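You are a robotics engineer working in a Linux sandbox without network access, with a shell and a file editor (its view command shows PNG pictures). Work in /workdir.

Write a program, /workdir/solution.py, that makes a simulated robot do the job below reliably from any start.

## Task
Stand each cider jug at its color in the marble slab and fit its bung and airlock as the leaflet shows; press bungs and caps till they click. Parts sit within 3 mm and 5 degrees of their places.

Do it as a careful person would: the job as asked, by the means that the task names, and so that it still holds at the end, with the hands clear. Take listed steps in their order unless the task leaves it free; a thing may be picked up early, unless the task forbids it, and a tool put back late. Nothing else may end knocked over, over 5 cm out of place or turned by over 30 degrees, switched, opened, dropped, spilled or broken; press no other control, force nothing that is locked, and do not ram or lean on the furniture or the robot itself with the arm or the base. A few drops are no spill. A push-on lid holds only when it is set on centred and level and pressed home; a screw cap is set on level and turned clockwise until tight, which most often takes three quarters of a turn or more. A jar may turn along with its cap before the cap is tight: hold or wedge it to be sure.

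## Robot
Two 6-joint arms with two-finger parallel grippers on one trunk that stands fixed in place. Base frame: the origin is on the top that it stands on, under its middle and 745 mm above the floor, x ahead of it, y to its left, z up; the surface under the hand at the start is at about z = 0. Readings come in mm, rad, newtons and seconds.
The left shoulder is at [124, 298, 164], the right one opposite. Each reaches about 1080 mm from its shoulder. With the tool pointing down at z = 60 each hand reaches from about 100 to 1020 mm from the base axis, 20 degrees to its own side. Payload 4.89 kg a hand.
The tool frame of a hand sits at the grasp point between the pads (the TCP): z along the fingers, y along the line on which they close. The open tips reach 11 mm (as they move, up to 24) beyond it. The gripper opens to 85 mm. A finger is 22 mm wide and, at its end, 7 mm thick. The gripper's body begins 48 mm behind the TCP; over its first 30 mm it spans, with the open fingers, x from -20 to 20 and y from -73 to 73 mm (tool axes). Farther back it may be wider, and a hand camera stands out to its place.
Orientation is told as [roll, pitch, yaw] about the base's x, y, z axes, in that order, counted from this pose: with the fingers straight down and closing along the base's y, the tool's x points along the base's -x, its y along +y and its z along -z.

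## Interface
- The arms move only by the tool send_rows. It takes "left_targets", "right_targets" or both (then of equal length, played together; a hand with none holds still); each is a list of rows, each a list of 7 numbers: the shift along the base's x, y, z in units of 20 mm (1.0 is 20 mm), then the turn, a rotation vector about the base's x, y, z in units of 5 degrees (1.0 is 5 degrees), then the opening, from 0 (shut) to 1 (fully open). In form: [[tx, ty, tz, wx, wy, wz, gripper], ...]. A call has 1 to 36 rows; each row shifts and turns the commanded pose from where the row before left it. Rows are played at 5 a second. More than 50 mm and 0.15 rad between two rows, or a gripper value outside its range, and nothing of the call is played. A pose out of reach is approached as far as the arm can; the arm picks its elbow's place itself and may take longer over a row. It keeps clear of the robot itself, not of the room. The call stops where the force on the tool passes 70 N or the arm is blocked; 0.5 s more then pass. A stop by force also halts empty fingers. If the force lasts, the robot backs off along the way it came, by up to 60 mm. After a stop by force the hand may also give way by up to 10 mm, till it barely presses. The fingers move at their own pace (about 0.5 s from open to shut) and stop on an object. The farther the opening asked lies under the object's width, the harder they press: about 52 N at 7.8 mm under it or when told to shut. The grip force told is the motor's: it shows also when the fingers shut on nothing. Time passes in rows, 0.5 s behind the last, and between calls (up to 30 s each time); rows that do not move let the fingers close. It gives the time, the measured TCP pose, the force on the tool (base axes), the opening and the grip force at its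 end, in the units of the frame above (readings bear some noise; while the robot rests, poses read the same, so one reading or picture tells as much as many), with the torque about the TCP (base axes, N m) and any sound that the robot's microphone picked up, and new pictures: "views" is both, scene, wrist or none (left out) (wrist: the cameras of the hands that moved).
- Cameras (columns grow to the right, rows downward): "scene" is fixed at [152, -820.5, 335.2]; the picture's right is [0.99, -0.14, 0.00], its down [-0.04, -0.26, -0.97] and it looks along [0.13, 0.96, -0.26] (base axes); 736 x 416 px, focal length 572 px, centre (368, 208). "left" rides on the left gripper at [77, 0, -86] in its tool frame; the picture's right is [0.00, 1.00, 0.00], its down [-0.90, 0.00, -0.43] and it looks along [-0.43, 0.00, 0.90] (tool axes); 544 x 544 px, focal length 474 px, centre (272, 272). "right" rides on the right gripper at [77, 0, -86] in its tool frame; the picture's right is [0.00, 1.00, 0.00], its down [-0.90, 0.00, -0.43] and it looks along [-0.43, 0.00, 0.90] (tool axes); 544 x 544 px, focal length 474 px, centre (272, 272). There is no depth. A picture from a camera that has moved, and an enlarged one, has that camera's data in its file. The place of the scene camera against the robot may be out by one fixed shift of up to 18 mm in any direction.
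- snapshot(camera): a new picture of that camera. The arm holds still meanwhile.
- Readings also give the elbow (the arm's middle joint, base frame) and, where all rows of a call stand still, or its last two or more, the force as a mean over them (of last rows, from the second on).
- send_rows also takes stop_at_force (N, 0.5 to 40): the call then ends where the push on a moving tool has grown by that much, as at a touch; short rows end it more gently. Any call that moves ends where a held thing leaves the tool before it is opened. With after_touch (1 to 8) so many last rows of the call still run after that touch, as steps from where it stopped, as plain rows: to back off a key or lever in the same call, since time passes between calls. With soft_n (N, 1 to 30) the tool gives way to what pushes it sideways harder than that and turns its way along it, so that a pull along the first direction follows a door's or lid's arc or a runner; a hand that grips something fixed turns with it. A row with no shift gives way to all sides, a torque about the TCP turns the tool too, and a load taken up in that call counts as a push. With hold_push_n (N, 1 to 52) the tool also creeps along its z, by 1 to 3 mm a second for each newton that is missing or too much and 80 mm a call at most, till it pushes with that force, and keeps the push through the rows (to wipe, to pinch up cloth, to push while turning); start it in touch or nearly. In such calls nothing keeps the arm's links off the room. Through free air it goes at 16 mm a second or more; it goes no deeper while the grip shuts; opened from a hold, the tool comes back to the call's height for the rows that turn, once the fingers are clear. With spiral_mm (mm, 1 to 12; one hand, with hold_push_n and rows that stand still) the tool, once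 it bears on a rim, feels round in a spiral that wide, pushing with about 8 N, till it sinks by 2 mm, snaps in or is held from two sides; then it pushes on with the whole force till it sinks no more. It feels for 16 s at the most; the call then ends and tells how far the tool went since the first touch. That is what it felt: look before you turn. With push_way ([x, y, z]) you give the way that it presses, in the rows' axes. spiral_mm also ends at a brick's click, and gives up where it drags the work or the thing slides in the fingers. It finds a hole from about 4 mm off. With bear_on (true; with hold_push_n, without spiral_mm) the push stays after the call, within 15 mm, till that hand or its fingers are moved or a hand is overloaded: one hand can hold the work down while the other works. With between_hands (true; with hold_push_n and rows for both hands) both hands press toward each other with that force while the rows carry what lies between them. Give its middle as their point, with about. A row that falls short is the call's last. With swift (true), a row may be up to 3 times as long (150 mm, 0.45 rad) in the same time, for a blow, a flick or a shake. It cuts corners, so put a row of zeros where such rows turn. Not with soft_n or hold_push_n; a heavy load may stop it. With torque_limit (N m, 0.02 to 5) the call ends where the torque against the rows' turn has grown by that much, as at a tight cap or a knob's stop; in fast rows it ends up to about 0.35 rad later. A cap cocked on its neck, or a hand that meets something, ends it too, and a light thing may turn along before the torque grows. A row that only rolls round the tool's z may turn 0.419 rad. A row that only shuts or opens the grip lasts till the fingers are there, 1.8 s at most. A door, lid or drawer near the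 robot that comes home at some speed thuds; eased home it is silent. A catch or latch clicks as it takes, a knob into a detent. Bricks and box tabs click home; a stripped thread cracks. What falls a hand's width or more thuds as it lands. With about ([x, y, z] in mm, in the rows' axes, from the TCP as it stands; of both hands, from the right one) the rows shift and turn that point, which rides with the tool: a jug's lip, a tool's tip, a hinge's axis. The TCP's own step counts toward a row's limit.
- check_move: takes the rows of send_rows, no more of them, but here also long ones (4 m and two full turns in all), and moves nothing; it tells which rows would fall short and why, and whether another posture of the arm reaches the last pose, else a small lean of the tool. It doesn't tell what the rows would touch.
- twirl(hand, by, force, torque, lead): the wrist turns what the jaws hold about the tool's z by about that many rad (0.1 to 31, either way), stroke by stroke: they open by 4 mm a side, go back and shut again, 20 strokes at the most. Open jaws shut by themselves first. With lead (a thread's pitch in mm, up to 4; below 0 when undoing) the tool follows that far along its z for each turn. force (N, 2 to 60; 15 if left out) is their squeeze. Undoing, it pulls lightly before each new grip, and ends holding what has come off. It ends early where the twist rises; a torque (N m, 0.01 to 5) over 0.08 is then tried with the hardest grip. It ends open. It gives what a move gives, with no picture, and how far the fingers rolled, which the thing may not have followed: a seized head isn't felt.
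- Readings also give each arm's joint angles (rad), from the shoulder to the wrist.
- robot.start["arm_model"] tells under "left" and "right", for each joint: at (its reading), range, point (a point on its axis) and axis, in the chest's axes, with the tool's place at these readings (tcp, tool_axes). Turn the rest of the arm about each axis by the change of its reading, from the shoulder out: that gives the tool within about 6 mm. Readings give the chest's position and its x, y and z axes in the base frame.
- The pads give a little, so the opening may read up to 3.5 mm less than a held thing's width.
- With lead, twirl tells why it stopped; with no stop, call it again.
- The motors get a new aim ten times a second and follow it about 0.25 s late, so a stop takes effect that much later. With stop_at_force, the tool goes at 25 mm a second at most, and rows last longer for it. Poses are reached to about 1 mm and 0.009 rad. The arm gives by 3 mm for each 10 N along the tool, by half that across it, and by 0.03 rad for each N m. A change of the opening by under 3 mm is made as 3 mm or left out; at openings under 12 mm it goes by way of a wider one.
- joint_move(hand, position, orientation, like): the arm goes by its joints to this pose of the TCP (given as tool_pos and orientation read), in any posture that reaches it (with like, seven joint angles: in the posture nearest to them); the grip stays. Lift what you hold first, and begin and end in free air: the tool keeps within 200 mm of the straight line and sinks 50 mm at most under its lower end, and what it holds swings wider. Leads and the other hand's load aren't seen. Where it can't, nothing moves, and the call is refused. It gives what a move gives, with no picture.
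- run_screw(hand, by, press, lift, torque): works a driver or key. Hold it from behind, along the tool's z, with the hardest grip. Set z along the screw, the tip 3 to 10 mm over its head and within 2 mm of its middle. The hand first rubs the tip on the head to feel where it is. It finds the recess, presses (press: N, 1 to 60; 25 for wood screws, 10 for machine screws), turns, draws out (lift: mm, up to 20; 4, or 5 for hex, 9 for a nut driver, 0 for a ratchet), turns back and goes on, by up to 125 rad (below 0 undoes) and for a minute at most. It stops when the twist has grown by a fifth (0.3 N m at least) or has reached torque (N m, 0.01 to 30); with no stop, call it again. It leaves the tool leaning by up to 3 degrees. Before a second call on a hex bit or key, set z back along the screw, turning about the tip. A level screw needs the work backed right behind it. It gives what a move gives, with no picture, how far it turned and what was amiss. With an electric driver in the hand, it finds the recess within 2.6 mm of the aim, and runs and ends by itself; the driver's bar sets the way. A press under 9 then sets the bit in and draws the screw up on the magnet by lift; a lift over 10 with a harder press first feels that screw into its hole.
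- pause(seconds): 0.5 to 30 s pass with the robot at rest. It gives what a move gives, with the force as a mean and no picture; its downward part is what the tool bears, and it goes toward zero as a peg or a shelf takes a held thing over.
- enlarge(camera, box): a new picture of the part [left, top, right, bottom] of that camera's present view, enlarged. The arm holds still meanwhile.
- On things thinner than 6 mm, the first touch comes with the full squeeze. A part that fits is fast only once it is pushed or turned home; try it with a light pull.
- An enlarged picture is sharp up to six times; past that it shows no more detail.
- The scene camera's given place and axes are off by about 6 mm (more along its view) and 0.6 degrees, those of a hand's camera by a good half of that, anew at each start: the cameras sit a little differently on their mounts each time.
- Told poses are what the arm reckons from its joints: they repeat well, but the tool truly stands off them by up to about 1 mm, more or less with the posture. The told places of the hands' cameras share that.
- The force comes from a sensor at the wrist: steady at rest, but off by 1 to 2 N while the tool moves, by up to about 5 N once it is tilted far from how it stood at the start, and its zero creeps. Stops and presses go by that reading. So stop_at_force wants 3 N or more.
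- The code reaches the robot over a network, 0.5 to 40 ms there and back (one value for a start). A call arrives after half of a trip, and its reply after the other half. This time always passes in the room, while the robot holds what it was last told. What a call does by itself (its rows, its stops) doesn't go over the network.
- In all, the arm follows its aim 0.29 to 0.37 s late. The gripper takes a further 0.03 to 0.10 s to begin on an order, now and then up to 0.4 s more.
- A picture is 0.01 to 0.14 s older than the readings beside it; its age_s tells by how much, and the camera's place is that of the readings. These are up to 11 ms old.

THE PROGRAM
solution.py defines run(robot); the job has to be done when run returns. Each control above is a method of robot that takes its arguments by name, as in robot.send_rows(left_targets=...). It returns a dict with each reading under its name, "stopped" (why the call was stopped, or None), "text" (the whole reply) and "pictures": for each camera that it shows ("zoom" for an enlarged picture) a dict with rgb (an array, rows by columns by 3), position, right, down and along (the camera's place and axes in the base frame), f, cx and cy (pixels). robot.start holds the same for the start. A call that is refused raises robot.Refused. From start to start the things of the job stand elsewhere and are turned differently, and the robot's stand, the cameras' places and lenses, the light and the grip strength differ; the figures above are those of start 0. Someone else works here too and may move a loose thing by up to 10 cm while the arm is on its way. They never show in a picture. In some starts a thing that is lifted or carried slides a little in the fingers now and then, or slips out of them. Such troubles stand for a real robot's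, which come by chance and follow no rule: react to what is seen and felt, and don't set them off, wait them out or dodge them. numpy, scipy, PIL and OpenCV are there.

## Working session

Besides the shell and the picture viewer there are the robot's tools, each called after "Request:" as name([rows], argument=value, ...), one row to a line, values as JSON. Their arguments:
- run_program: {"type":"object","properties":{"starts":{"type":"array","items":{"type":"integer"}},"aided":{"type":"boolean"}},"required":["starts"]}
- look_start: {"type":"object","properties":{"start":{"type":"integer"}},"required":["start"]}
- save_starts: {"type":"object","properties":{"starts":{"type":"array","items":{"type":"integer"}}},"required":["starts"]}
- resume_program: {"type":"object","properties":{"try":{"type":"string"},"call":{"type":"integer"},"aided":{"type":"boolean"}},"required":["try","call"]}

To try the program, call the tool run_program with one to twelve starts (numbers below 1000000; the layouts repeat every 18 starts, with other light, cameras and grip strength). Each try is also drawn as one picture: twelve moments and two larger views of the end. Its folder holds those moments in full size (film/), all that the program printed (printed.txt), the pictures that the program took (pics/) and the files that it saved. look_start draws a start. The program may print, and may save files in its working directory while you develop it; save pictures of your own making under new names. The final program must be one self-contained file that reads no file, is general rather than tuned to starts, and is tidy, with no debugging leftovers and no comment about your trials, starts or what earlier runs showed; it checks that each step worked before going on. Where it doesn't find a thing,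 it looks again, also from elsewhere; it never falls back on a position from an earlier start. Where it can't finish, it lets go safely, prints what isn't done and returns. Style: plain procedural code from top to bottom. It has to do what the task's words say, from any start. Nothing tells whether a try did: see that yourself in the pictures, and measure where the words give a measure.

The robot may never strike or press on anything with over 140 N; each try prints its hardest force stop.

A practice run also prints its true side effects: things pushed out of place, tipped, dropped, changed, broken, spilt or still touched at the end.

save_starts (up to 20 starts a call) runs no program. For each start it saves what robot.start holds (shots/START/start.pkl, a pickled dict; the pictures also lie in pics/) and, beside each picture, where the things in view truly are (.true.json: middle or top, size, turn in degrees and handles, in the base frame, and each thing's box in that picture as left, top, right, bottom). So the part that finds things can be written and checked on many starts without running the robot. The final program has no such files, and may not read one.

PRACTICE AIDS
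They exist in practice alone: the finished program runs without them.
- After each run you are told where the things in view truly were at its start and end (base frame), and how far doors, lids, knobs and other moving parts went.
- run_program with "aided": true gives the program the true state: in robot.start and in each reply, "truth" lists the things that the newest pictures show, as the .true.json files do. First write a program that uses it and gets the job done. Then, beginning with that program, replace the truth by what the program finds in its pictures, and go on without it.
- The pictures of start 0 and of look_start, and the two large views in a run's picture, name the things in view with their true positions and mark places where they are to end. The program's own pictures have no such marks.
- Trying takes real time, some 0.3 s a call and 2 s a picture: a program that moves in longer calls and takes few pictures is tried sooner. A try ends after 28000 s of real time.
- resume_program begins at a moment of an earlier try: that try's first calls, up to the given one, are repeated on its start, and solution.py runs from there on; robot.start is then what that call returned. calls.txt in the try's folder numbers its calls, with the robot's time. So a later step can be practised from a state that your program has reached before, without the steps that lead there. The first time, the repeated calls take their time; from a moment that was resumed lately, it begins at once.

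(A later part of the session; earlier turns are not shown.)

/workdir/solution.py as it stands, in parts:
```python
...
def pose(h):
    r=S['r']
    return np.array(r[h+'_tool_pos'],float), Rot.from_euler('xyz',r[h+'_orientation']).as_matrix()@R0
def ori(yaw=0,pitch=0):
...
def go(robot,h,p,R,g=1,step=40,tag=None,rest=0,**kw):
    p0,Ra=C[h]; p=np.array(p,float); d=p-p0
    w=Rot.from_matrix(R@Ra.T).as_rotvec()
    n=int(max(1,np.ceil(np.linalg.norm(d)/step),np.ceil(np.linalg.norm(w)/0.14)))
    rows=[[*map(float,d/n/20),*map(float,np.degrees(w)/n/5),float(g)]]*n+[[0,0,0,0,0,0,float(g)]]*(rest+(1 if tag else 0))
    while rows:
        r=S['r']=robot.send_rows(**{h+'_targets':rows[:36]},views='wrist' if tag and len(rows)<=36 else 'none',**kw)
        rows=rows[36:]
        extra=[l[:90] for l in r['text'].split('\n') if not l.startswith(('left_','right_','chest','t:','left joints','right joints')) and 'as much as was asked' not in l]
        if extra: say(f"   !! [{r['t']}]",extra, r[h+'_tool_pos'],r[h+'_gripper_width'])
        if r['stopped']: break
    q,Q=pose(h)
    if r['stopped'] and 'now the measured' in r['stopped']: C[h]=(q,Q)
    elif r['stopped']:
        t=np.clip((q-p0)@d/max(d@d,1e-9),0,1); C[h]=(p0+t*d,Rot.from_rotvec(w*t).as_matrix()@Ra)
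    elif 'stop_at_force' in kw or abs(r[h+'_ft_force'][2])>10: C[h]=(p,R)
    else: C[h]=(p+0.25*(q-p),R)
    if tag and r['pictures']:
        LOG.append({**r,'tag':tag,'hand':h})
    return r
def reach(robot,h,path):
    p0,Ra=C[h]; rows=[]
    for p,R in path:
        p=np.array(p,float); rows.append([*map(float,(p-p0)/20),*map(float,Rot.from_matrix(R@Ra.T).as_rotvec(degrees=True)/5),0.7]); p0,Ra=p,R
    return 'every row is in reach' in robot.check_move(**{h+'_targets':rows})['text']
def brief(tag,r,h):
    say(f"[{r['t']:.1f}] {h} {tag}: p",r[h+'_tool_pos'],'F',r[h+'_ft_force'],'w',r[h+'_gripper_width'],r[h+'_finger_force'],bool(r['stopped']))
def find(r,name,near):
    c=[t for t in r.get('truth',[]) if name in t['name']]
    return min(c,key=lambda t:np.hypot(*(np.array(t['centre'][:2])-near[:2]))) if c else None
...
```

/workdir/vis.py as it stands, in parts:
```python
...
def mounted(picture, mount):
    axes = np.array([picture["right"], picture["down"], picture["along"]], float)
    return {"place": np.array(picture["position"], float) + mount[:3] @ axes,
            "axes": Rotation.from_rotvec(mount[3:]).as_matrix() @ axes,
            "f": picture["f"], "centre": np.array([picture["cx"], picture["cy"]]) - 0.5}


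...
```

```bash
cd /workdir
cat > core.py <<'E'
"""Stands two cider jugs in the marble slab and fits each with its bung and airlock.

Each arm serves the board on its own side and finds everything with its hand camera.
The leaflet's order is kept: jugs, bungs, chambers, floats, caps. Units are mm, degrees and newtons.
A thing's place is the middle of its top.
"""
from types import SimpleNamespace

import cv2
import numpy as np
from scipy.optimize import least_squares
from scipy.spatial.transform import Rotation

UP = np.array([0.0, 0.0, 1.0])
TOOL_DOWN = np.diag([-1.0, 1.0, -1.0])
SIDES = {"left": 1, "right": -1}
FULL_OPENING = 85.0
SHUT_TIPS = 23.7        # how far the shut finger tips reach beyond the TCP
CAMERA_BEHIND = 77.0    # how far the hand camera stands out from the tool's axis
TRAVEL = 320.0          # TCP height at which a held part clears everything on the top
SLAB_TOP = 18.0
RECESS = 55.0           # from the slab's middle to each recess
ATTEMPTS = 4

# stands, seat: height of the top on the board and when fitted.   grip: TCP over the top when held.
# width, squeeze: the part's width and how far under it the fingers are sent.
# base: the part that it goes into.   entry: how deep it goes in.
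# proud: how far over its seat it may stop when set in with a light push.
PARTS = {
    "jug": dict(stands=154, seat=148, grip=3.0, width=35, squeeze=9, base=None, entry=12, proud=3.0),
    "bung": dict(stands=60, seat=160, grip=13.7, width=33, squeeze=12, base="jug", entry=16, proud=13.5),
    "chamber": dict(stands=96, seat=208, grip=-2.2, width=34, squeeze=5, base="bung", entry=34, proud=2.0),
    "float": dict(stands=49, seat=200, grip=11.7, width=22, squeeze=5, base="chamber", entry=24, proud=8.0),
    "cap": dict(stands=24, seat=211, grip=12.7, width=40, squeeze=8, base="chamber", entry=9, proud=4.5),
}

# hull: (height, radius) of the rings that make up the silhouette.
# rings: (height, radius, sense) of sharp inner edges.   tone: weights of red, green, blue that rise into the part.
SHAPES = {
    "jug": dict(hull=[(-1, 17), (-50, 37.3), (-55, 39), (-58.8, 39.4)], rings=[(0, 12.3, 1)], tone=(-0.5, -0.6, 0.1)),
    "bung": dict(hull=[(-1, 16.3), (-12, 16.3)], rings=[(0, 5.9, -1)], tone=(0.7, 0, -1)),
    "chamber": dict(hull=[(-0.5, 17), (-48, 17)], rings=[(-0.5, 17, 1), (-0.5, 15.4, -1)], tone=(-0.6, 0.8, 0.8)),
    "float": dict(hull=[(-2, 11), (-37, 11)], rings=[], tone=(0, 0, 1)),
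    "cap": dict(hull=[(-1, 19.6), (-12, 19.6)], rings=[], tone=(1, -1.2, 0)),
}

# (radius, height) along the middle of a jug's handle
HANDLE = np.array([(20, -12.5), (23, -12.3), (26, -13), (29, -15), (32, -18.5), (34.5, -22.5), (36.5, -26.5),
                   (38.5, -32), (40, -33)])


class Trouble(Exception):
    """A step did not work out."""


# ---------------------------------------------------------------- geometry

def heading(yaw):
    return np.array([np.cos(np.radians(yaw)), np.sin(np.radians(yaw)), 0.0])


def turned(yaw, pitch=0.0):
    return Rotation.from_euler("ZY", [yaw, pitch], degrees=True).as_matrix()


def tool_axes(yaw, lean=0.0):
    """The tool pointing down, leaning about the line on which its fingers close."""
    return turned(yaw, lean) @ TOOL_DOWN


def wrap(angle):
    return (angle + 180) % 360 - 180


def at_height(place, height):
    return np.array([place[0], place[1], height], float)


def apart(one, other):
    return float(np.hypot(one[0] - other[0], one[1] - other[1]))


def ramp(values, low, high):
    return np.clip((values - low) / (high - low), 0, 1)


# ---------------------------------------------------------------- pictures

def camera_of(picture, mount):
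    """The camera's place and axes, corrected by its mount's shift and turn."""
    axes = np.array([picture["right"], picture["down"], picture["along"]], float)
    return {"place": np.array(picture["position"], float) + mount[:3] @ axes,
            "axes": Rotation.from_rotvec(mount[3:]).as_matrix() @ axes,
            "f": picture["f"], "centre": np.array([picture["cx"], picture["cy"]]) - 0.5}


def make_view(picture, mount):
    """A picture with its camera and, for each colour of the job, a map of where it shows."""
    rgb = cv2.GaussianBlur(np.asarray(picture["rgb"], np.float32), (0, 0), 0.8)
    red, green, blue = np.moveaxis(np.log(rgb + 8), 2, 0)
    redness, yellowness = red - green, green - blue
    light = rgb.max(axis=2) / max(float(np.percentile(rgb.max(axis=2), 70)), 1.0)
    grey = ramp(np.abs(redness) + np.abs(yellowness), 0.55, 0.25)
    colours = {
        "blue": ramp(yellowness, -0.2, -0.45) * ramp(redness, 0.15, -0.05),
        "brown": ramp(redness, 0.36, 0.48) * ramp(redness, 1.15, 0.9) * ramp(light, 0.95, 0.75) * ramp(light, 0.08, 0.16),
        "orange": ramp(redness + yellowness, 0.95, 1.3) * ramp(redness, 1.0, 0.8) * ramp(light, 0.45, 0.65),
        "red": ramp(redness, 0.8, 1.15) * ramp(light, 0.15, 0.3),
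        "grey": grey * ramp(light, 0.15, 0.3),
        "white": grey * ramp(light, 0.6, 0.95),
        "dark": ramp(light, 0.4, 0.15),
    }
    return {**camera_of(picture, mount), "picture": picture, "rgb": rgb, "colours": colours}


def project(view, points):
    local = (points - view["place"]) @ view["axes"].T
    return view["centre"] + view["f"] * local[..., :2] / np.maximum(local[..., 2:], 1.0)


def sample(image, pixels):
    pixels = pixels.astype(np.float32)
    return cv2.remap(image, pixels[..., 0], pixels[..., 1], cv2.INTER_LINEAR)


def candidates(view, pattern, near, reach, count):
    """The best places near a point for a pattern of coloured rings (height, inner, outer, colour, weight)."""
    cell = 1.5
    half = int((reach + max(ring[2] for ring in pattern)) / cell) + 1
    grid = np.stack(np.meshgrid(*[np.arange(-half, half + 1) * cell] * 2), axis=-1)
    distance = np.linalg.norm(grid, axis=2)
    score = np.zeros(distance.shape)
    for height, inner, outer, colour, weight in pattern:
        plane = np.dstack([grid + near[:2], np.full(distance.shape, near[2] + height)])
        middle = slice(half - int(outer / cell), half + int(outer / cell) + 1)
        ring = ((distance >= inner) & (distance <= outer))[middle, middle].astype(np.float32)
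        score += weight * cv2.filter2D(sample(view["colours"][colour], project(view, plane)), -1, ring / ring.sum())
    score[distance > reach] = -1
    found = []
    for _ in range(count):
        best = np.unravel_index(score.argmax(), score.shape)
        found.append((near + [*grid[best], 0], float(score[best])))
        score[np.linalg.norm(grid - grid[best], axis=2) < 25] = -1
    return found


def contrast(view, pixels, normals, offsets, tone):
    """The relative rise of a tone into an outline at offsets along its normals, and which points are in view."""
    at = pixels[:, None] + offsets[:, None] * normals[:, None]
    outer, inner = sample(view["rgb"], at - normals[:, None]), sample(view["rgb"], at + normals[:, None])
    shown = ((at > 2) & (at < 2 * view["centre"] - 2)).all(axis=(1, 2))
    level = (inner + outer).max(axis=2).mean(axis=1, keepdims=True) / 2
    return (inner - outer) @ np.array(tone) / (level + 20) * shown[:, None], shown


def fit_outline(view, outline, tone, guess, spread, search):
    """Fits outline(values) -> (points, tangents) to the picture's edges; support is the share that lies on one."""
    guess, spread = np.array(guess, float), np.array(spread, float)
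    values = guess.copy()
    for stage, reach in enumerate((search, 5, 3, 2, 1.5)):
        points, tangents = outline(values)
        pixels = project(view, points)
        along = project(view, points + 0.1 * tangents) - pixels
        normals = along[:, ::-1] * [1, -1] / np.linalg.norm(along, axis=1, keepdims=True)
        slopes = 100 * np.stack([((project(view, outline(values + nudge)[0]) - pixels) * normals).sum(axis=1)
                                 for nudge in np.diag(spread / 100)], axis=1)
        offsets = np.arange(-reach, reach + 0.1, 0.25)
        rise, shown = contrast(view, pixels, normals, offsets, tone)
        if stage == 0:
            shifts = np.stack(np.meshgrid(offsets[::2], offsets[::2]), axis=-1).reshape(-1, 2)
            shifts = shifts[np.linalg.norm(shifts, axis=1) <= reach]
            index = np.round((normals @ shifts.T + reach) * 4).astype(int)
            votes = np.tanh(np.take_along_axis(rise, index, axis=1) / 0.25).sum(axis=0)
            miss, trust = normals @ shifts[votes.argmax()], shown * 1.0
        else:
            miss = offsets[rise.argmax(axis=1)]
            trust = (np.abs(miss) < reach) * ramp(rise.max(axis=1), 0.02, 0.1)
        weight = trust
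        for _ in range(5):
            step = np.linalg.solve(slopes.T @ (slopes * weight[:, None]) + np.eye(len(values)),
                                   slopes.T @ (weight * miss) + (guess - values) / spread)
            weight = trust / (1 + ((miss - slopes @ step) / (0.35 * min(reach, 5))) ** 2)
        values = values + step * spread
    good = trust * (np.abs(miss - slopes @ step) < 1)
    return {"values": values, "support": good.sum() / max(shown.sum(), 0.6 * len(shown)), "good": good,
            "edges": pixels + miss[:, None] * normals, "normals": normals}


# ---------------------------------------------------------------- the slab

def slab_outline(values):
    """The long sides and the two colour bars of the slab at (x, y, z, yaw), with the marble to their right."""
    lines = [((-125, 68), (125, 68), 20), ((125, -68), (-125, -68), 20)]
    for x in (-115, 115):
        lines += [((x + 7.3, -37), (x + 7.3, 37), 20), ((x + 5, 39.7), (x - 5, 39.7), 8),
                  ((x - 7.3, 37), (x - 7.3, -37), 20), ((x - 5, -39.7), (x + 5, -39.7), 8)]
    axes = np.array([heading(values[3]), heading(values[3] + 90)])
    points = np.concatenate([np.linspace(start, end, count) for start, end, count in lines])
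    tangents = np.concatenate([np.tile(np.sign(np.subtract(end, start)), (count, 1)) for start, end, count in lines])
    return values[:3] + points @ axes, tangents @ axes


def fit_slab(view, middle, yaw, search=12):
    fit = fit_outline(view, slab_outline, (-0.3, -0.7, 0), [*middle, yaw], [4, 4, 4, 3], search)
    return {**fit, "top": at_height(fit["values"], SLAB_TOP), "yaw": wrap(fit["values"][3])}


def find_slab(view, glaze, near, reach):
    """The slab, found by its empty recess of one colour. Its yaw points to the blue end."""
    pattern = [(-12, 0, 36, glaze, 0.5), (0, 46, 52, "white", 0.5)]
    recess, score = candidates(view, pattern, near, reach + RECESS, 1)[0]
    if score < 0.6:
        return None
    bars = np.array([recess + 60 * heading(yaw) + np.outer(np.arange(-38, 39, 4), heading(yaw + 90)) for yaw in range(360)])
    match = sample(view["colours"][glaze] - view["colours"]["white"], project(view, bars)).mean(axis=1)
    end = np.convolve(np.tile(match, 3), np.ones(9), "same")[360:720].argmax()
    fits = [fit_slab(view, recess - RECESS * heading(way), way if glaze == "blue" else way + 180)
            for way in (end - 3, end, end + 3)]
    fit = max(fits, key=lambda fit: fit["support"])
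    return fit if fit["support"] > 0.45 else None


def solve_mount(sightings):
    """The camera's shift and turn on its mount that make views of the slab from several sides agree."""
    def misses(unknown):
        points = slab_outline([*unknown[6:8], SLAB_TOP + 0.8, unknown[8]])[0]
        rows = [((project(camera_of(picture, unknown[:6]), points) - fit["edges"]) * fit["normals"]).sum(axis=1) * fit["good"]
                for picture, fit in sightings]
        return np.concatenate(rows + [unknown[:6] / [2, 2, 4, 0.003, 0.003, 0.003]])

    start = np.concatenate([np.zeros(6), sightings[0][1]["values"][[0, 1, 3]]])
    result = least_squares(misses, start, x_scale=[1, 1, 1, 0.003, 0.003, 0.003, 1, 1, 0.3])
    return result.x[:6], float(np.sqrt(np.mean(result.fun ** 2)))


# ---------------------------------------------------------------- the parts

def round_outline(view, shape, top, yaw, values):
    """The silhouette and sharp rings of a round part whose top is shifted (ahead, left, up) and pitched."""
    top = top + turned(yaw) @ values[:3]
    axes = turned(yaw, values[3])
    eye = (view["place"] - top) @ axes
    outward = np.array([heading(angle) for angle in range(0, 360, 4)])
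    around = np.cross(UP, outward)
    heights, radii = np.array(shape["hull"], float).T
    scale = eye[2] / (eye[2] - heights)
    ring = (np.outer(outward @ eye, 1 - scale) + radii * scale).argmax(axis=1)
    points, tangents = [outward * radii[ring, None] + UP * heights[ring, None]], [around]
    for height, radius, sense in shape["rings"]:
        points.append((outward * radius + UP * height)[::2])
        tangents.append(sense * around[::2])
    return top + np.concatenate(points) @ axes.T, np.concatenate(tangents) @ axes.T


def fit_part(view, kind, top, yaw=0.0, spread=(4, 4, 0.1, 0.01), search=14):
    fit = fit_outline(view, lambda values: round_outline(view, SHAPES[kind], top, yaw, values),
                      SHAPES[kind]["tone"], np.zeros(4), spread, search)
    return {**fit, "top": top + turned(yaw) @ fit["values"][:3], "pitch": fit["values"][3]}


def fit_standing(view, kind, top):
    """An upright part near a place, at that height unless its size in the picture clearly tells another."""
    level = fit_part(view, kind, top)
    free = fit_part(view, kind, top, spread=(4, 4, 8, 0.01))
    return free if abs(free["top"][2] - top[2]) > 4 and free["support"] > level["support"] + 0.1 else level


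def colour_pattern(kind, glaze):
    return {"jug": [(-45, 22, 35, glaze, 1), (-60, 47, 54, glaze, -0.7), (0, 0, 8, "dark", 0.3)],
            "bung": [(0, 8, 14.5, "orange", 1), (-6, 22, 27, "orange", -1), (0, 0, 4, "orange", -0.5)],
            "chamber": [(-24, 0, 14, "grey", 1), (-24, 27, 33, "grey", -0.7), (-20, 0, 8, "white", -0.2)],
            "float": [(0, 0, 9, "white", 1), (0, 15, 19, "white", -0.7)],
            "cap": [(0, 0, 17, "red", 1), (-6, 25, 30, "red", -1)]}[kind]


def find_part(view, kind, glaze, near, reach):
    """The upright part of this kind that is best seen within reach of a place."""
    least = 0.1 if kind == "chamber" else 0.5
    fits = [{**fit_standing(view, kind, top), "score": score}
            for top, score in candidates(view, colour_pattern(kind, glaze), near, reach, 6) if score > least]
    return max((fit for fit in fits if fit["support"] > 0.5), key=lambda fit: fit["support"] + fit["score"] / 2, default=None)


def find_fitted(view, kind, glaze, near, reach):
    """A part that sits on top of the jug of this colour in the slab (or that jug itself)."""
    lip, score = candidates(view, colour_pattern("jug", glaze), at_height(near, PARTS["jug"]["seat"]), reach, 1)[0]
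    if score < 0.3:
        return None
    fit = fit_part(view, kind, at_height(fit_part(view, "jug", lip)["top"], PARTS[kind]["seat"]), search=8)
    return fit if fit["support"] > 0.35 else None


def handle_yaw(view, top, near, reach):
    """The way that a jug's handle points: that in which both of its sides show as edges."""
    yaws = near + np.arange(-reach, reach, 0.5)
    across = np.arange(-5.5, 5.6, 0.25)
    middles = top + HANDLE[:, :1] * np.array([[heading(yaw)] for yaw in yaws]) + HANDLE[:, 1:] * UP
    spots = middles[:, :, None] + across[:, None] * np.array([[[heading(yaw + 90)]] for yaw in yaws])
    tones = np.log(sample(view["rgb"], project(view, spots).reshape(len(yaws), -1, 2)) + 20).reshape(spots.shape)
    change = np.tanh(np.linalg.norm(tones[:, :, 4:] - tones[:, :, :-4], axis=3) / 0.3)
    side = np.exp(-0.5 * ((across[2:-2] - 3.4) / 0.6) ** 2)
    return wrap(yaws[np.sqrt((change @ side) * (change @ side[::-1])).mean(axis=1).argmax()])


# ---------------------------------------------------------------- moving an arm

def measured(arm):
    axes = Rotation.from_euler("xyz", arm.reply[arm.hand + "_orientation"]).as_matrix() @ TOOL_DOWN
    return np.array(arm.reply[arm.hand + "_tool_pos"], float), axes


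def push_felt(arm):
    return arm.reply[arm.hand + "_ft_force"][2]


def holds(arm):
    return arm.reply[arm.hand + "_finger_force"] > 3 and arm.reply[arm.hand + "_gripper_width"] > 12


def make_row(shift, turn, opening):
    return [*map(float, shift / 20), *map(float, np.degrees(turn) / 5), float(np.clip(opening / FULL_OPENING, 0, 1))]


def send(arm, place, axes, step=40.0, rest=0, **options):
    """Moves the tool on a straight line, keeps track of the commanded pose and tells whether it got through."""
    shift, turn = place - arm.place, Rotation.from_matrix(axes @ arm.axes.T).as_rotvec()
    count = int(max(1, np.ceil(np.linalg.norm(shift) / step), np.ceil(np.linalg.norm(turn) / 0.14)))
    rows = [make_row(shift / count, turn / count, arm.opening)] * count + [make_row(0 * shift, 0 * turn, arm.opening)] * rest
    for first in range(0, len(rows), 36):
        arm.reply = arm.robot.send_rows(**{arm.hand + "_targets": rows[first:first + 36]}, views="none", **options)
        arm.clicked = arm.clicked or any(line.startswith("heard") and ("snap" in line or "click" in line)
                                         for line in arm.reply["text"].splitlines())
        if arm.reply["stopped"]:
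            break
    reached, reached_axes = measured(arm)
    if not arm.reply["stopped"]:
        free = not options and np.linalg.norm(reached - place) < 3 and abs(push_felt(arm)) < 10
        arm.place, arm.axes = place + (0.25 * (reached - place) if free else 0), axes
    elif "measured" in arm.reply["stopped"]:
        arm.place, arm.axes = reached, reached_axes
    else:
        share = np.clip((reached - arm.place) @ shift / max(shift @ shift, 1e-9), -20, 1)
        arm.place = arm.place + share * shift
        arm.axes = Rotation.from_rotvec(max(share, 0) * turn).as_matrix() @ arm.axes
    return not arm.reply["stopped"]


def move(arm, place, axes=None, step=40.0):
    """A move through free air."""
    through = send(arm, place, arm.axes if axes is None else axes, step)
    if arm.taken and not holds(arm):
        raise Trouble("it slipped out of the fingers")
    if not through or np.linalg.norm(measured(arm)[0] - place) > 6:
        raise Trouble("the arm did not get through")


def set_fingers(arm, opening):
    arm.opening = opening
    send(arm, arm.place, arm.axes, rest=2)


def travel(arm, place, axes):
    """Goes straight up to the travelling height and then over a place."""
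    if abs(arm.place[2] - TRAVEL) > 3:
        move(arm, at_height(arm.place, TRAVEL), step=30)
    move(arm, at_height(place, TRAVEL), axes, step=30 if arm.taken else 45)


def in_reach(arm, poses):
    rows, place, axes = [], arm.place, arm.axes
    for next_place, next_axes in poses:
        rows.append(make_row(next_place - place, Rotation.from_matrix(next_axes @ axes.T).as_rotvec(), arm.opening))
        place, axes = next_place, next_axes
    return "every row is in reach" in arm.robot.check_move(**{arm.hand + "_targets": rows})["text"]


def park(arm):
    travel(arm, [330, 520 * SIDES[arm.hand]], tool_axes(0))


# ---------------------------------------------------------------- looking

def look(arm):
    reply = arm.robot.snapshot(camera=arm.hand)
    return make_view(reply["pictures"][arm.hand], arm.mount)


def seek(arm, name, find, near, yaw, ahead):
    """Looks for a thing from over a place, then from around it; ends with it that far ahead of the camera."""
    stand_off = (CAMERA_BEHIND - ahead) * heading(yaw)
    for around in ((0, 0), (-60, 0), (70, 0), (0, 110), (0, -110), (90, 130), (90, -130), (-70, 130), (-70, -130)):
        spot, reach = near + [*around, 0], 140
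        for _ in range(3):
            if not in_reach(arm, [(at_height(arm.place, TRAVEL), arm.axes), (at_height(spot + stand_off, TRAVEL), tool_axes(yaw))]):
                break
            travel(arm, spot + stand_off, tool_axes(yaw))
            view = look(arm)
            found = find(view, spot, reach)
            if found is None:
                break
            if apart(found["top"], spot) < 25:
                return {**found, "view": view}
            spot, reach = at_height(found["top"], near[2]), 40
    raise Trouble(f"the {name} is not to be seen")


def calibrate(arm, near):
    """Finds the slab and, by looking at it from several sides and heights, how the camera sits on the hand."""
    slab = seek(arm, "slab", lambda view, spot, reach: find_slab(view, "blue", spot, reach), near, 0, CAMERA_BEHIND)
    pictures = [slab["view"]["picture"]]
    for height, yaw in ((300, -45), (210, -45), (210, 45), (210, 135), (300, 135)):
        move(arm, at_height(slab["top"], height), tool_axes(-SIDES[arm.hand] * yaw))
        pictures.append(look(arm)["picture"])
    for _ in range(2):
        views = [make_view(picture, arm.mount) for picture in pictures]
        fits = [find_slab(view, "blue", slab["top"], 20) or find_slab(view, "brown", slab["top"], 20) for view in views]
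        sightings = [(picture, fit) for picture, fit in zip(pictures, fits) if fit]
        mount, error = solve_mount(sightings) if len(sightings) >= 5 else (None, np.inf)
        if error > 1.0:
            raise Trouble("the views of the slab do not agree")
        arm.mount = mount
    arm.slab = sightings[0][1]


def survey(arm, glazes):
    """Finds the jug on this arm's side of the slab and notes where to look for the other parts of its board."""
    def find_jug(view, spot, reach):
        jugs = [(find_part(view, "jug", glaze, spot, reach), glaze) for glaze in glazes]
        return max(({**jug, "glaze": glaze} for jug, glaze in jugs if jug), key=lambda jug: jug["score"], default=None)

    beside = at_height(arm.slab["top"] + [50, 290 * SIDES[arm.hand], 0], PARTS["jug"]["stands"])
    jug = seek(arm, "jug", find_jug, beside, 0, CAMERA_BEHIND)
    arm.glaze = jug["glaze"]
    arm.last_seen = {kind: at_height(jug["top"] - [55, 45, 0], part["stands"]) for kind, part in PARTS.items()}
    arm.last_seen["jug"] = jug["top"]


def recess_of(arm):
    return arm.slab["top"] + RECESS * heading(arm.slab["yaw"]) * (1 if arm.glaze == "blue" else -1)


def locate_part(arm, kind):
    """Where a part stands now and which way it faces. The small parts face the way that their board does."""
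    found = seek(arm, kind, lambda view, spot, reach: find_part(view, kind, arm.glaze, spot, reach),
                 arm.last_seen[kind], 0, 50 if kind == "jug" else CAMERA_BEHIND)
    arm.last_seen[kind] = top = found["top"]
    if kind == "jug":
        return top, handle_yaw(found["view"], top, 0, 180)
    if kind == "bung":
        chamber = find_part(found["view"], "chamber", arm.glaze, at_height(top, PARTS["chamber"]["stands"]), 75)
        if chamber and abs(apart(chamber["top"], top) - 63) < 4:
            arm.last_seen["chamber"] = chamber["top"]
            arm.board_yaw = np.degrees(np.arctan2(*(top - chamber["top"])[1::-1]))
    return top, arm.board_yaw


def locate_fitted(arm, kind, yaw):
    """Where a part sits on this arm's jug in the slab."""
    found = seek(arm, kind + " in the slab", lambda view, spot, reach: find_fitted(view, kind, arm.glaze, spot, reach),
                 at_height(arm.axis, PARTS[kind]["seat"]), yaw, 35)
    arm.axis = found["top"]
    return found


def locate_seat(arm, kind, yaw):
    """Where the held part's top is to be let go."""
    if kind == "jug":
        arm.slab = seek(arm, "slab", lambda view, spot, reach: find_slab(view, arm.glaze, spot, reach),
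                        arm.slab["top"], wrap(2 * arm.slab["yaw"] + 180) / 2, 15)
        arm.axis = recess_of(arm)
    else:
        locate_fitted(arm, PARTS[kind]["base"], yaw)
    if kind == "float":
        return at_height(arm.axis, PARTS["chamber"]["seat"] + 1.5 + SHUT_TIPS - PARTS["float"]["grip"])
    return at_height(arm.axis, PARTS[kind]["seat"])


# ---------------------------------------------------------------- taking a part

def grasp_pose(kind, top, yaw, lean):
    """The tool's pose with its pads' ends on a part; a lean keeps the ends where they are, a little higher."""
    axes = tool_axes(yaw, lean)
    return top + UP * (PARTS[kind]["grip"] - 19 + lean / 6) - 19 * axes[:, 2], axes


def choose_grasp(arm, kind, top, facing):
    """The tool's turn against the part, and its lean, with which the arm reaches both the part and its seat.

    The fingers keep off a jug's handle, and stand askew to the row of small parts to keep off the neighbours.
    """
    if kind == "jug":
        options = [(180, 0), (0, 0)]
    else:
        options = [(twist, lean) for lean in (0, 4, 8, 12, 16, 20) for twist in (45, 135)]
    seat = at_height(recess_of(arm), PARTS[kind]["seat"])
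    for twist, lean in options:
        start, axes = grasp_pose(kind, top, facing + twist, lean)
        end, end_axes = grasp_pose(kind, seat, arm.slab["yaw"] + twist, lean)
        over = (at_height(start, TRAVEL), axes)
        margin = [(start + nudge, axes) for nudge in ([-3, -3, -2], [-3, 3, -2], [0, 0, 0])]
        if in_reach(arm, [over, *margin, over, (at_height(end, TRAVEL), end_axes), (end, end_axes)]):
            return twist, lean
    raise Trouble("it is out of reach")


def take(arm, kind):
    """Finds a part, grips it and lifts it to the travelling height. Returns the tool's twist and lean against it."""
    part = PARTS[kind]
    arm.opening = part["width"] + 22
    top, facing = locate_part(arm, kind)
    twist, lean = choose_grasp(arm, kind, top, facing)
    place, axes = grasp_pose(kind, top, facing + twist, lean)
    travel(arm, place, axes)
    move(arm, at_height(place, top[2] + 50))
    view = look(arm)
    close = fit_standing(view, kind, top)
    if close["support"] < 0.45 or apart(close["top"], top) > 6:
        raise Trouble("it is no longer where it was seen")
    arm.last_seen[kind] = top = close["top"]
    if kind == "jug" and twist:
        facing = handle_yaw(view, top, facing, 8)
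    place, axes = grasp_pose(kind, top, facing + twist, lean)
    move(arm, at_height(place, top[2] + 32), axes)
    if not send(arm, place, axes, stop_at_force=8) and arm.place[2] > place[2] + 2:
        raise Trouble("the fingers met something on the way down")
    set_fingers(arm, part["width"] - part["squeeze"])
    if not holds(arm):
        raise Trouble("the fingers shut on nothing")
    arm.taken = (arm.place, arm.axes)
    move(arm, arm.place + 45 * UP, step=15)
    move(arm, at_height(arm.place, TRAVEL), step=30)
    return twist, lean


def let_go(arm, kind):
    arm.taken = None
    set_fingers(arm, PARTS[kind]["width"] + 22)
    move(arm, arm.place + 38 * UP, step=20)


# ---------------------------------------------------------------- fitting a part

def measure_hold(arm, kind, yaw, twist, lean):
    """Sees how the part now sits in the fingers.

    Returns the tool's axes that stand it upright and facing right, and the way from the TCP to its top then.
    """
    view = look(arm)
    place, axes = measured(arm)
    expected = place - grasp_pose(kind, np.zeros(3), yaw, lean)[0]
    fit = fit_part(view, kind, expected, yaw, (4, 1, 4, 4), 24)
    if abs(fit["pitch"]) < 4:
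        fit = {**fit_part(view, kind, fit["top"], yaw, (4, 1, 4, 0.01), 6), "pitch": 0.0}
    if fit["support"] < 0.35:
        return tool_axes(yaw, lean), expected - place
    swing = wrap(handle_yaw(view, fit["top"], yaw - twist, 15) - yaw + twist) if kind == "jug" and twist else 0.0
    upright = tool_axes(yaw - swing, lean - fit["pitch"])
    return upright, upright @ tool_axes(yaw, lean).T @ (fit["top"] - place)


def set_in(arm, kind, twist, lean):
    """Lowers the held part into its place with a light push, and lets go once it has gone in far enough."""
    part = PARTS[kind]
    for _ in range(5):
        seat = locate_seat(arm, kind, arm.slab["yaw"] + twist)
        yaw = arm.slab["yaw"] + twist
        clear = (part["entry"] + 12) * UP
        place, axes = grasp_pose(kind, seat, yaw, lean)
        travel(arm, place, axes)
        move(arm, place + clear, step=25)
        axes, to_top = measure_hold(arm, kind, yaw, twist, lean)
        place = at_height(seat - to_top, place[2]) if kind == "float" else seat - to_top
        move(arm, place + clear - 6 * UP, axes)
        arm.clicked = False
        send(arm, place - (0 if kind == "float" else 4) * UP, axes, step=3, stop_at_force=9 if kind == "bung" else 6)
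        if not holds(arm):
            raise Trouble("it slipped out of the fingers")
        proud = measured(arm)[0][2] - place[2]
        loose = kind == "bung" and proud < 3 and not arm.clicked
        if proud < part["proud"] and not loose:
            let_go(arm, kind)
            return
        move(arm, place + clear, step=10)
        if loose:
            twist += 30 if twist < 90 else -30
    raise Trouble("it does not go in")


def press_home(arm, kind):
    """Presses on a bung or cap with the shut finger tips, harder step by step, till it clicks."""
    home = at_height(arm.axis, PARTS[kind]["seat"] + SHUT_TIPS)
    axes = tool_axes(arm.slab["yaw"] + 45)
    move(arm, home + 30 * UP, axes)
    set_fingers(arm, 0)
    for _ in range(2):
        if not arm.clicked:
            if send(arm, home - 5 * UP, axes, step=3, stop_at_force=5):
                raise Trouble("it is not there to be pressed")
            for _ in range(20):
                if not send(arm, arm.place - 2.5 * UP, axes) or arm.clicked or push_felt(arm) > 62:
                    break
            move(arm, home + 30 * UP, step=20)
    if not arm.clicked:
        raise Trouble("it did not click")


def check_fitted(arm, kind):
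    """Looks at a part that has been let go: it has to sit at its height, and a jug's handle point to the blue end."""
    axis = arm.axis
    found = locate_fitted(arm, kind, arm.slab["yaw"] + (180 if kind == "jug" else 45))
    seen = fit_standing(found["view"], kind, found["top"])
    arm.last_seen[kind] = seen["top"]
    if seen["top"][2] > PARTS[kind]["seat"] + 6:
        raise Trouble("it sits too high")
    if kind == "jug" and apart(found["top"], axis) < 10:
        if abs(wrap(handle_yaw(found["view"], found["top"], arm.slab["yaw"], 40) - arm.slab["yaw"])) > 3:
            raise Trouble("its handle points the wrong way")


def back_off(arm, kind):
    """Ends an attempt safely: a part that is still held goes back to where it was taken from."""
    taken, arm.taken = arm.taken, None
    send(arm, at_height(arm.place, TRAVEL), arm.axes, step=25)
    if taken and holds(arm):
        place, axes = taken
        send(arm, at_height(place, TRAVEL), axes, step=30)
        send(arm, place + 45 * UP, axes, step=25)
        send(arm, place - 3 * UP, axes, step=3, stop_at_force=6)
        set_fingers(arm, PARTS[kind]["width"] + 22)
        send(arm, at_height(arm.place, TRAVEL), arm.axes, step=25)


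def fit_one(arm, kind):
    """Takes one part to its place, trying afresh where a step goes wrong. Tells whether it is there."""
    for _ in range(ATTEMPTS):
        try:
            twist, lean = take(arm, kind)
            set_in(arm, kind, twist, lean)
            if kind in ("bung", "cap"):
                press_home(arm, kind)
            else:
                check_fitted(arm, kind)
            return True
        except (Trouble, arm.robot.Refused) as trouble:
            print(f"{arm.glaze} {kind}: {trouble}")
            back_off(arm, kind)
    return False


# ---------------------------------------------------------------- the job

def make_arm(robot, hand):
    arm = SimpleNamespace(robot=robot, hand=hand, reply=robot.start, opening=FULL_OPENING, mount=np.zeros(6),
                          taken=None, clicked=False, glaze=None, board_yaw=-90.0, done=[])
    arm.place, arm.axes = measured(arm)
    return arm


def prepare(arm, glazes):
    """Gets an arm ready: its camera is calibrated on the slab, and the jug that it serves is known."""
    for _ in range(ATTEMPTS):
        try:
            calibrate(arm, np.array([310.0, 80.0, SLAB_TOP]))
            survey(arm, glazes)
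            glazes.remove(arm.glaze)
            return
        except (Trouble, arm.robot.Refused) as trouble:
            print(f"{arm.hand} arm: {trouble}")


def run(robot):
    arms = [make_arm(robot, hand) for hand in SIDES]
    glazes = ["blue", "brown"]
    for arm in arms:
        park(arm)
    for arm in arms:
        prepare(arm, glazes)
        park(arm)
    for step, kind in enumerate(PARTS):
        for arm in arms:
            if arm.glaze and len(arm.done) == step:
                if fit_one(arm, kind):
                    arm.done.append(kind)
                park(arm)
    missing = [f"{glaze} {kind}" for glaze in ("blue", "brown") for kind in PARTS
               if not any(arm.glaze == glaze and kind in arm.done for arm in arms)]
    print("Not done: " + ", ".join(missing) if missing else "Both jugs stand in the slab with bungs and airlocks fitted.")
E
cat > devtail.py <<'E'


# ================= DEV HARNESS (logging only) =================
import pickle as _pickle, sys as _sys, time as _time
_F=open('out.txt','w'); _LOG=[]; _T={'t':0,'truth':[],'kind':'','pics':0}
def _say(*a): print(f"[{_T['t']:.0f}]",*a,file=_F,flush=True)
def _r(x): return np.round(np.asarray(x,float),1).tolist()
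_NM={'jug':'stoneware','bung':'bung','chamber':'chamber','float':'float','cap':'airlock cap','slab':'slab'}
def _true(kind,near):
    c=[t for t in _T['truth'] if _NM[kind] in t['name']]
    if not c: return None,None
    t=min(c,key=lambda t:apart(t['centre'],near))
    return np.array([*t['centre'][:2],t['foot_top_z'][1]])-(heading(t['yaw']) if kind=='jug' else 0),t
def _cmp(kind,top):
    p,t=_true(kind,top)
    return '' if t is None else f"err {_r(top-p)} tyaw {t['yaw']} tilt {t['tilt']}"
class _Robot:
    def __init__(s,r): s.r=r; s.start=r.start; s.Refused=r.Refused
    def __getattr__(s,n):
        def f(**k):
            r=getattr(s.r,n)(**k)
            _T['t']=r.get('t',_T['t']); _T['truth']=r.get('truth',_T['truth']); _T['calls']=_T.get('calls',0)+1
            if n=='send_rows':
                ex=[l[:100] for l in r['text'].split('\n') if not l.startswith(('left_','right_','chest','t:','left joints','right joints','stops so far')) and 'as much as was asked' not in l]
                if ex: _say('   !!',ex)
            if r.get('pictures'):
                st=[f.f_code.co_name for f in _frames()]
                for h,p in r['pictures'].items():
                    _LOG.append({**{a:b for a,b in r.items() if a!='pictures'},'hand':h,'tag':_T['kind']+' '+'/'.join(x for x in st[::-1] if x in('calibrate','survey','locate_part','take','locate_seat','measure_hold','check_fitted','press_home','recover')),'call':_T['calls'],'mount':_T.get('arms',{}).get(h) and _T['arms'][h].mount,'pictures':{h:{**p,'rgb':cv2.imencode('.jpg',p['rgb'],[1,97,cv2.IMWRITE_JPEG_SAMPLING_FACTOR,cv2.IMWRITE_JPEG_SAMPLING_FACTOR_444])[1]}}})
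            return r
        return f
def _frames():
    f=_sys._getframe()
    while f: yield f; f=f.f_back
def _wrap(name,after):
    fn=globals()[name]
    def w(*a,**k):
        out=fn(*a,**k); after(out,*a); return out
    globals()[name]=w
_wrap('make_arm',lambda o,*a:_T.setdefault('arms',{}).update({o.hand:o}))
_wrap('solve_mount',lambda o,*a:_say('mount',_r(o[0][:3]),np.degrees(o[0][3:]).round(2),round(o[1],2),len(a[0])))
_wrap('seek',lambda o,arm,name,*a:_say(f'#{len(_LOG)-1} seek',name,_r(o['top']),'sup %.2f'%o['support'],_cmp(name.split()[0],o['top']),round(o.get('yaw',0),1) or ''))
_wrap('choose_grasp',lambda o,arm,kind,top,facing:_say('grasp',o,'facing %.1f'%facing))
_wrap('handle_yaw',lambda o,v,top,*a:_say('handle %.1f'%o,_cmp('jug',top)))
def _hold(o,arm,kind,yaw,twist,lean):
    p=measured(arm)[0]; n=-grasp_pose(kind,np.zeros(3),yaw,lean)[0]
    _say(f'#{len(_LOG)-1} hold: slide',_r((o[1]-n)@turned(yaw)),'turn',_r(Rotation.from_matrix(o[0]@tool_axes(yaw,lean).T).as_rotvec(degrees=True)),'sup %.2f'%_T['sup'],'w',arm.reply[arm.hand+'_gripper_width'],_cmp(kind,p+o[1]))
_wrap('measure_hold',_hold)
_wrap('fit_part',lambda o,*a:_T.update(sup=o['support']))
def _sf(o,view,kind,top):
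    if _sys._getframe(2).f_code.co_name in('take','check_fitted'): _say(f'#{len(_LOG)-1} close',_r(o['top']-top),'sup %.2f'%o['support'],_cmp(kind,o['top']))
_wrap('fit_standing',_sf)
_send=send
def send(arm,place,axes,step=40.0,rest=0,**o):
    out=_send(arm,place,axes,step,rest,**o); r=arm.reply; h=arm.hand
    if o.get('stop_at_force') and (not out or o['stop_at_force']!=8): _say('  guard',o['stop_at_force'],'through' if out else 'stopped','off',_r(measured(arm)[0]-place),'F',r[h+'_ft_force'])
    if _sys._getframe(1).f_code.co_name=='press_home' and not o:
        _T['F']=_T.get('F',[])+[round(push_felt(arm))]
        if arm.clicked or not out: _say('  press',_T.pop('F'),'z',r[h+'_tool_pos'][2],arm.clicked)
    return out
_fit_one=fit_one
def fit_one(arm,kind):
    _T['kind']=kind; _say('=====',arm.hand,kind,'call',_T['calls']); return _fit_one(arm,kind)
_wrap('back_off',lambda o,*a:None)
_print=print
def print(*a,**k):
    if not k: _say('PRINT',*a)
    _print(*a,**k)
_run=run
def run(robot):
    try: _run(_Robot(robot))
    finally: _pickle.dump(_LOG,open('log.pkl','wb'))
E
echo 'cd /workdir; cat core.py devtail.py > solution.py; python3 -m py_compile solution.py' > mk.sh; chmod +x mk.sh; ./mk.sh; python3 -c "
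import core,numpy as np
print(core.turned(30,10)@np.array([1,0,0]))"; rm -f out.txt
```

```text
[ 0.85286853  0.49240388 -0.17364818]
```

Request:
run_program(starts=[1], aided=true)

```text
start 1: the program ran to its end; ended at 429 s after 380 calls; force stops 0; side effects: none; picture: runs/016_start1/film.png
truly, at the start (base frame, mm): marble jug slab middle [328.0, 62.0, 9.0], turned -65.0 degrees; brown stoneware jug middle [370.0, -196.0, 83.0], turned -55.0 degrees; airlock chamber middle [270.0, -172.0, 55.0], turned -90.0 degrees; airlock float middle [370.0, -300.0, 31.0], turned -90.0 degrees; blue stoneware jug middle [374.0, 387.0, 83.0], turned -57.0 degrees; airlock chamber middle [274.0, 414.0, 55.0], turned -92.0 degrees; airlock float middle [370.0, 282.0, 31.0], turned -92.0 degrees; rubber bung middle [270.0, -235.0, 46.0], turned -90.0 degrees; rubber bung middle [272.0, 351.0, 46.0], turned -92.0 degrees; airlock cap middle [274.0, 278.0, 18.0], turned -92.0 degrees; airlock leaflet middle [591.0, 9.0, 133.0], turned -99.0 degrees; uncapped bottle middle [800.0, -450.0, 230.0], turned 0.0 degrees; brown jug board middle [325.0, -240.0, 24.0], turned -90.0 degrees; blue jug board middle [327.0, 344.0, 24.0], turned -92.0 degrees
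truly, at the end (base frame, mm): marble jug slab middle [328.0, 62.0, 9.0], turned -65.0 degrees; brown stoneware jug middle [304.0, 110.0, 77.0], turned -66.0 degrees; airlock chamber middle [304.0, 111.0, 167.0], turned -65.0 degrees; airlock float middle [304.0, 110.0, 182.0], turned -65.0 degrees; blue stoneware jug middle [352.0, 12.0, 77.0], turned -66.0 degrees; airlock chamber middle [352.0, 12.0, 167.0], turned -66.0 degrees; airlock float middle [353.0, 12.0, 182.0], turned -65.0 degrees; rubber bung middle [304.0, 111.0, 146.0], turned -65.0 degrees; airlock cap middle [275.0, -308.0, 18.0], turned -90.0 degrees; rubber bung middle [352.0, 12.0, 146.0], turned -66.0 degrees; airlock cap middle [352.0, 12.0, 205.0], turned -67.0 degrees; small green t-shirt middle [317.0, -526.0, 32.0], its own corners (two of the hem, then the upper outer ends) [[241.0, -531.0, 2.0], [311.0, -523.0, 1.0], [370.0, -620.0, 1.0], [264.0, -456.0, 1.0]], the middle of its top edge [409.0, -552.0, 2.0], 20% lying open; blue jug board middle [327.0, 344.0, 24.0], turned -92.0 degrees; brown jug board middle [325.0, -240.0, 24.0], turned -90.0 degrees
brown cap: it is no longer where it was seen
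brown cap: it is no longer where it was seen
brown cap: it is no longer where it was seen
brown cap: it is no longer where it was seen
Not done: brown cap
```

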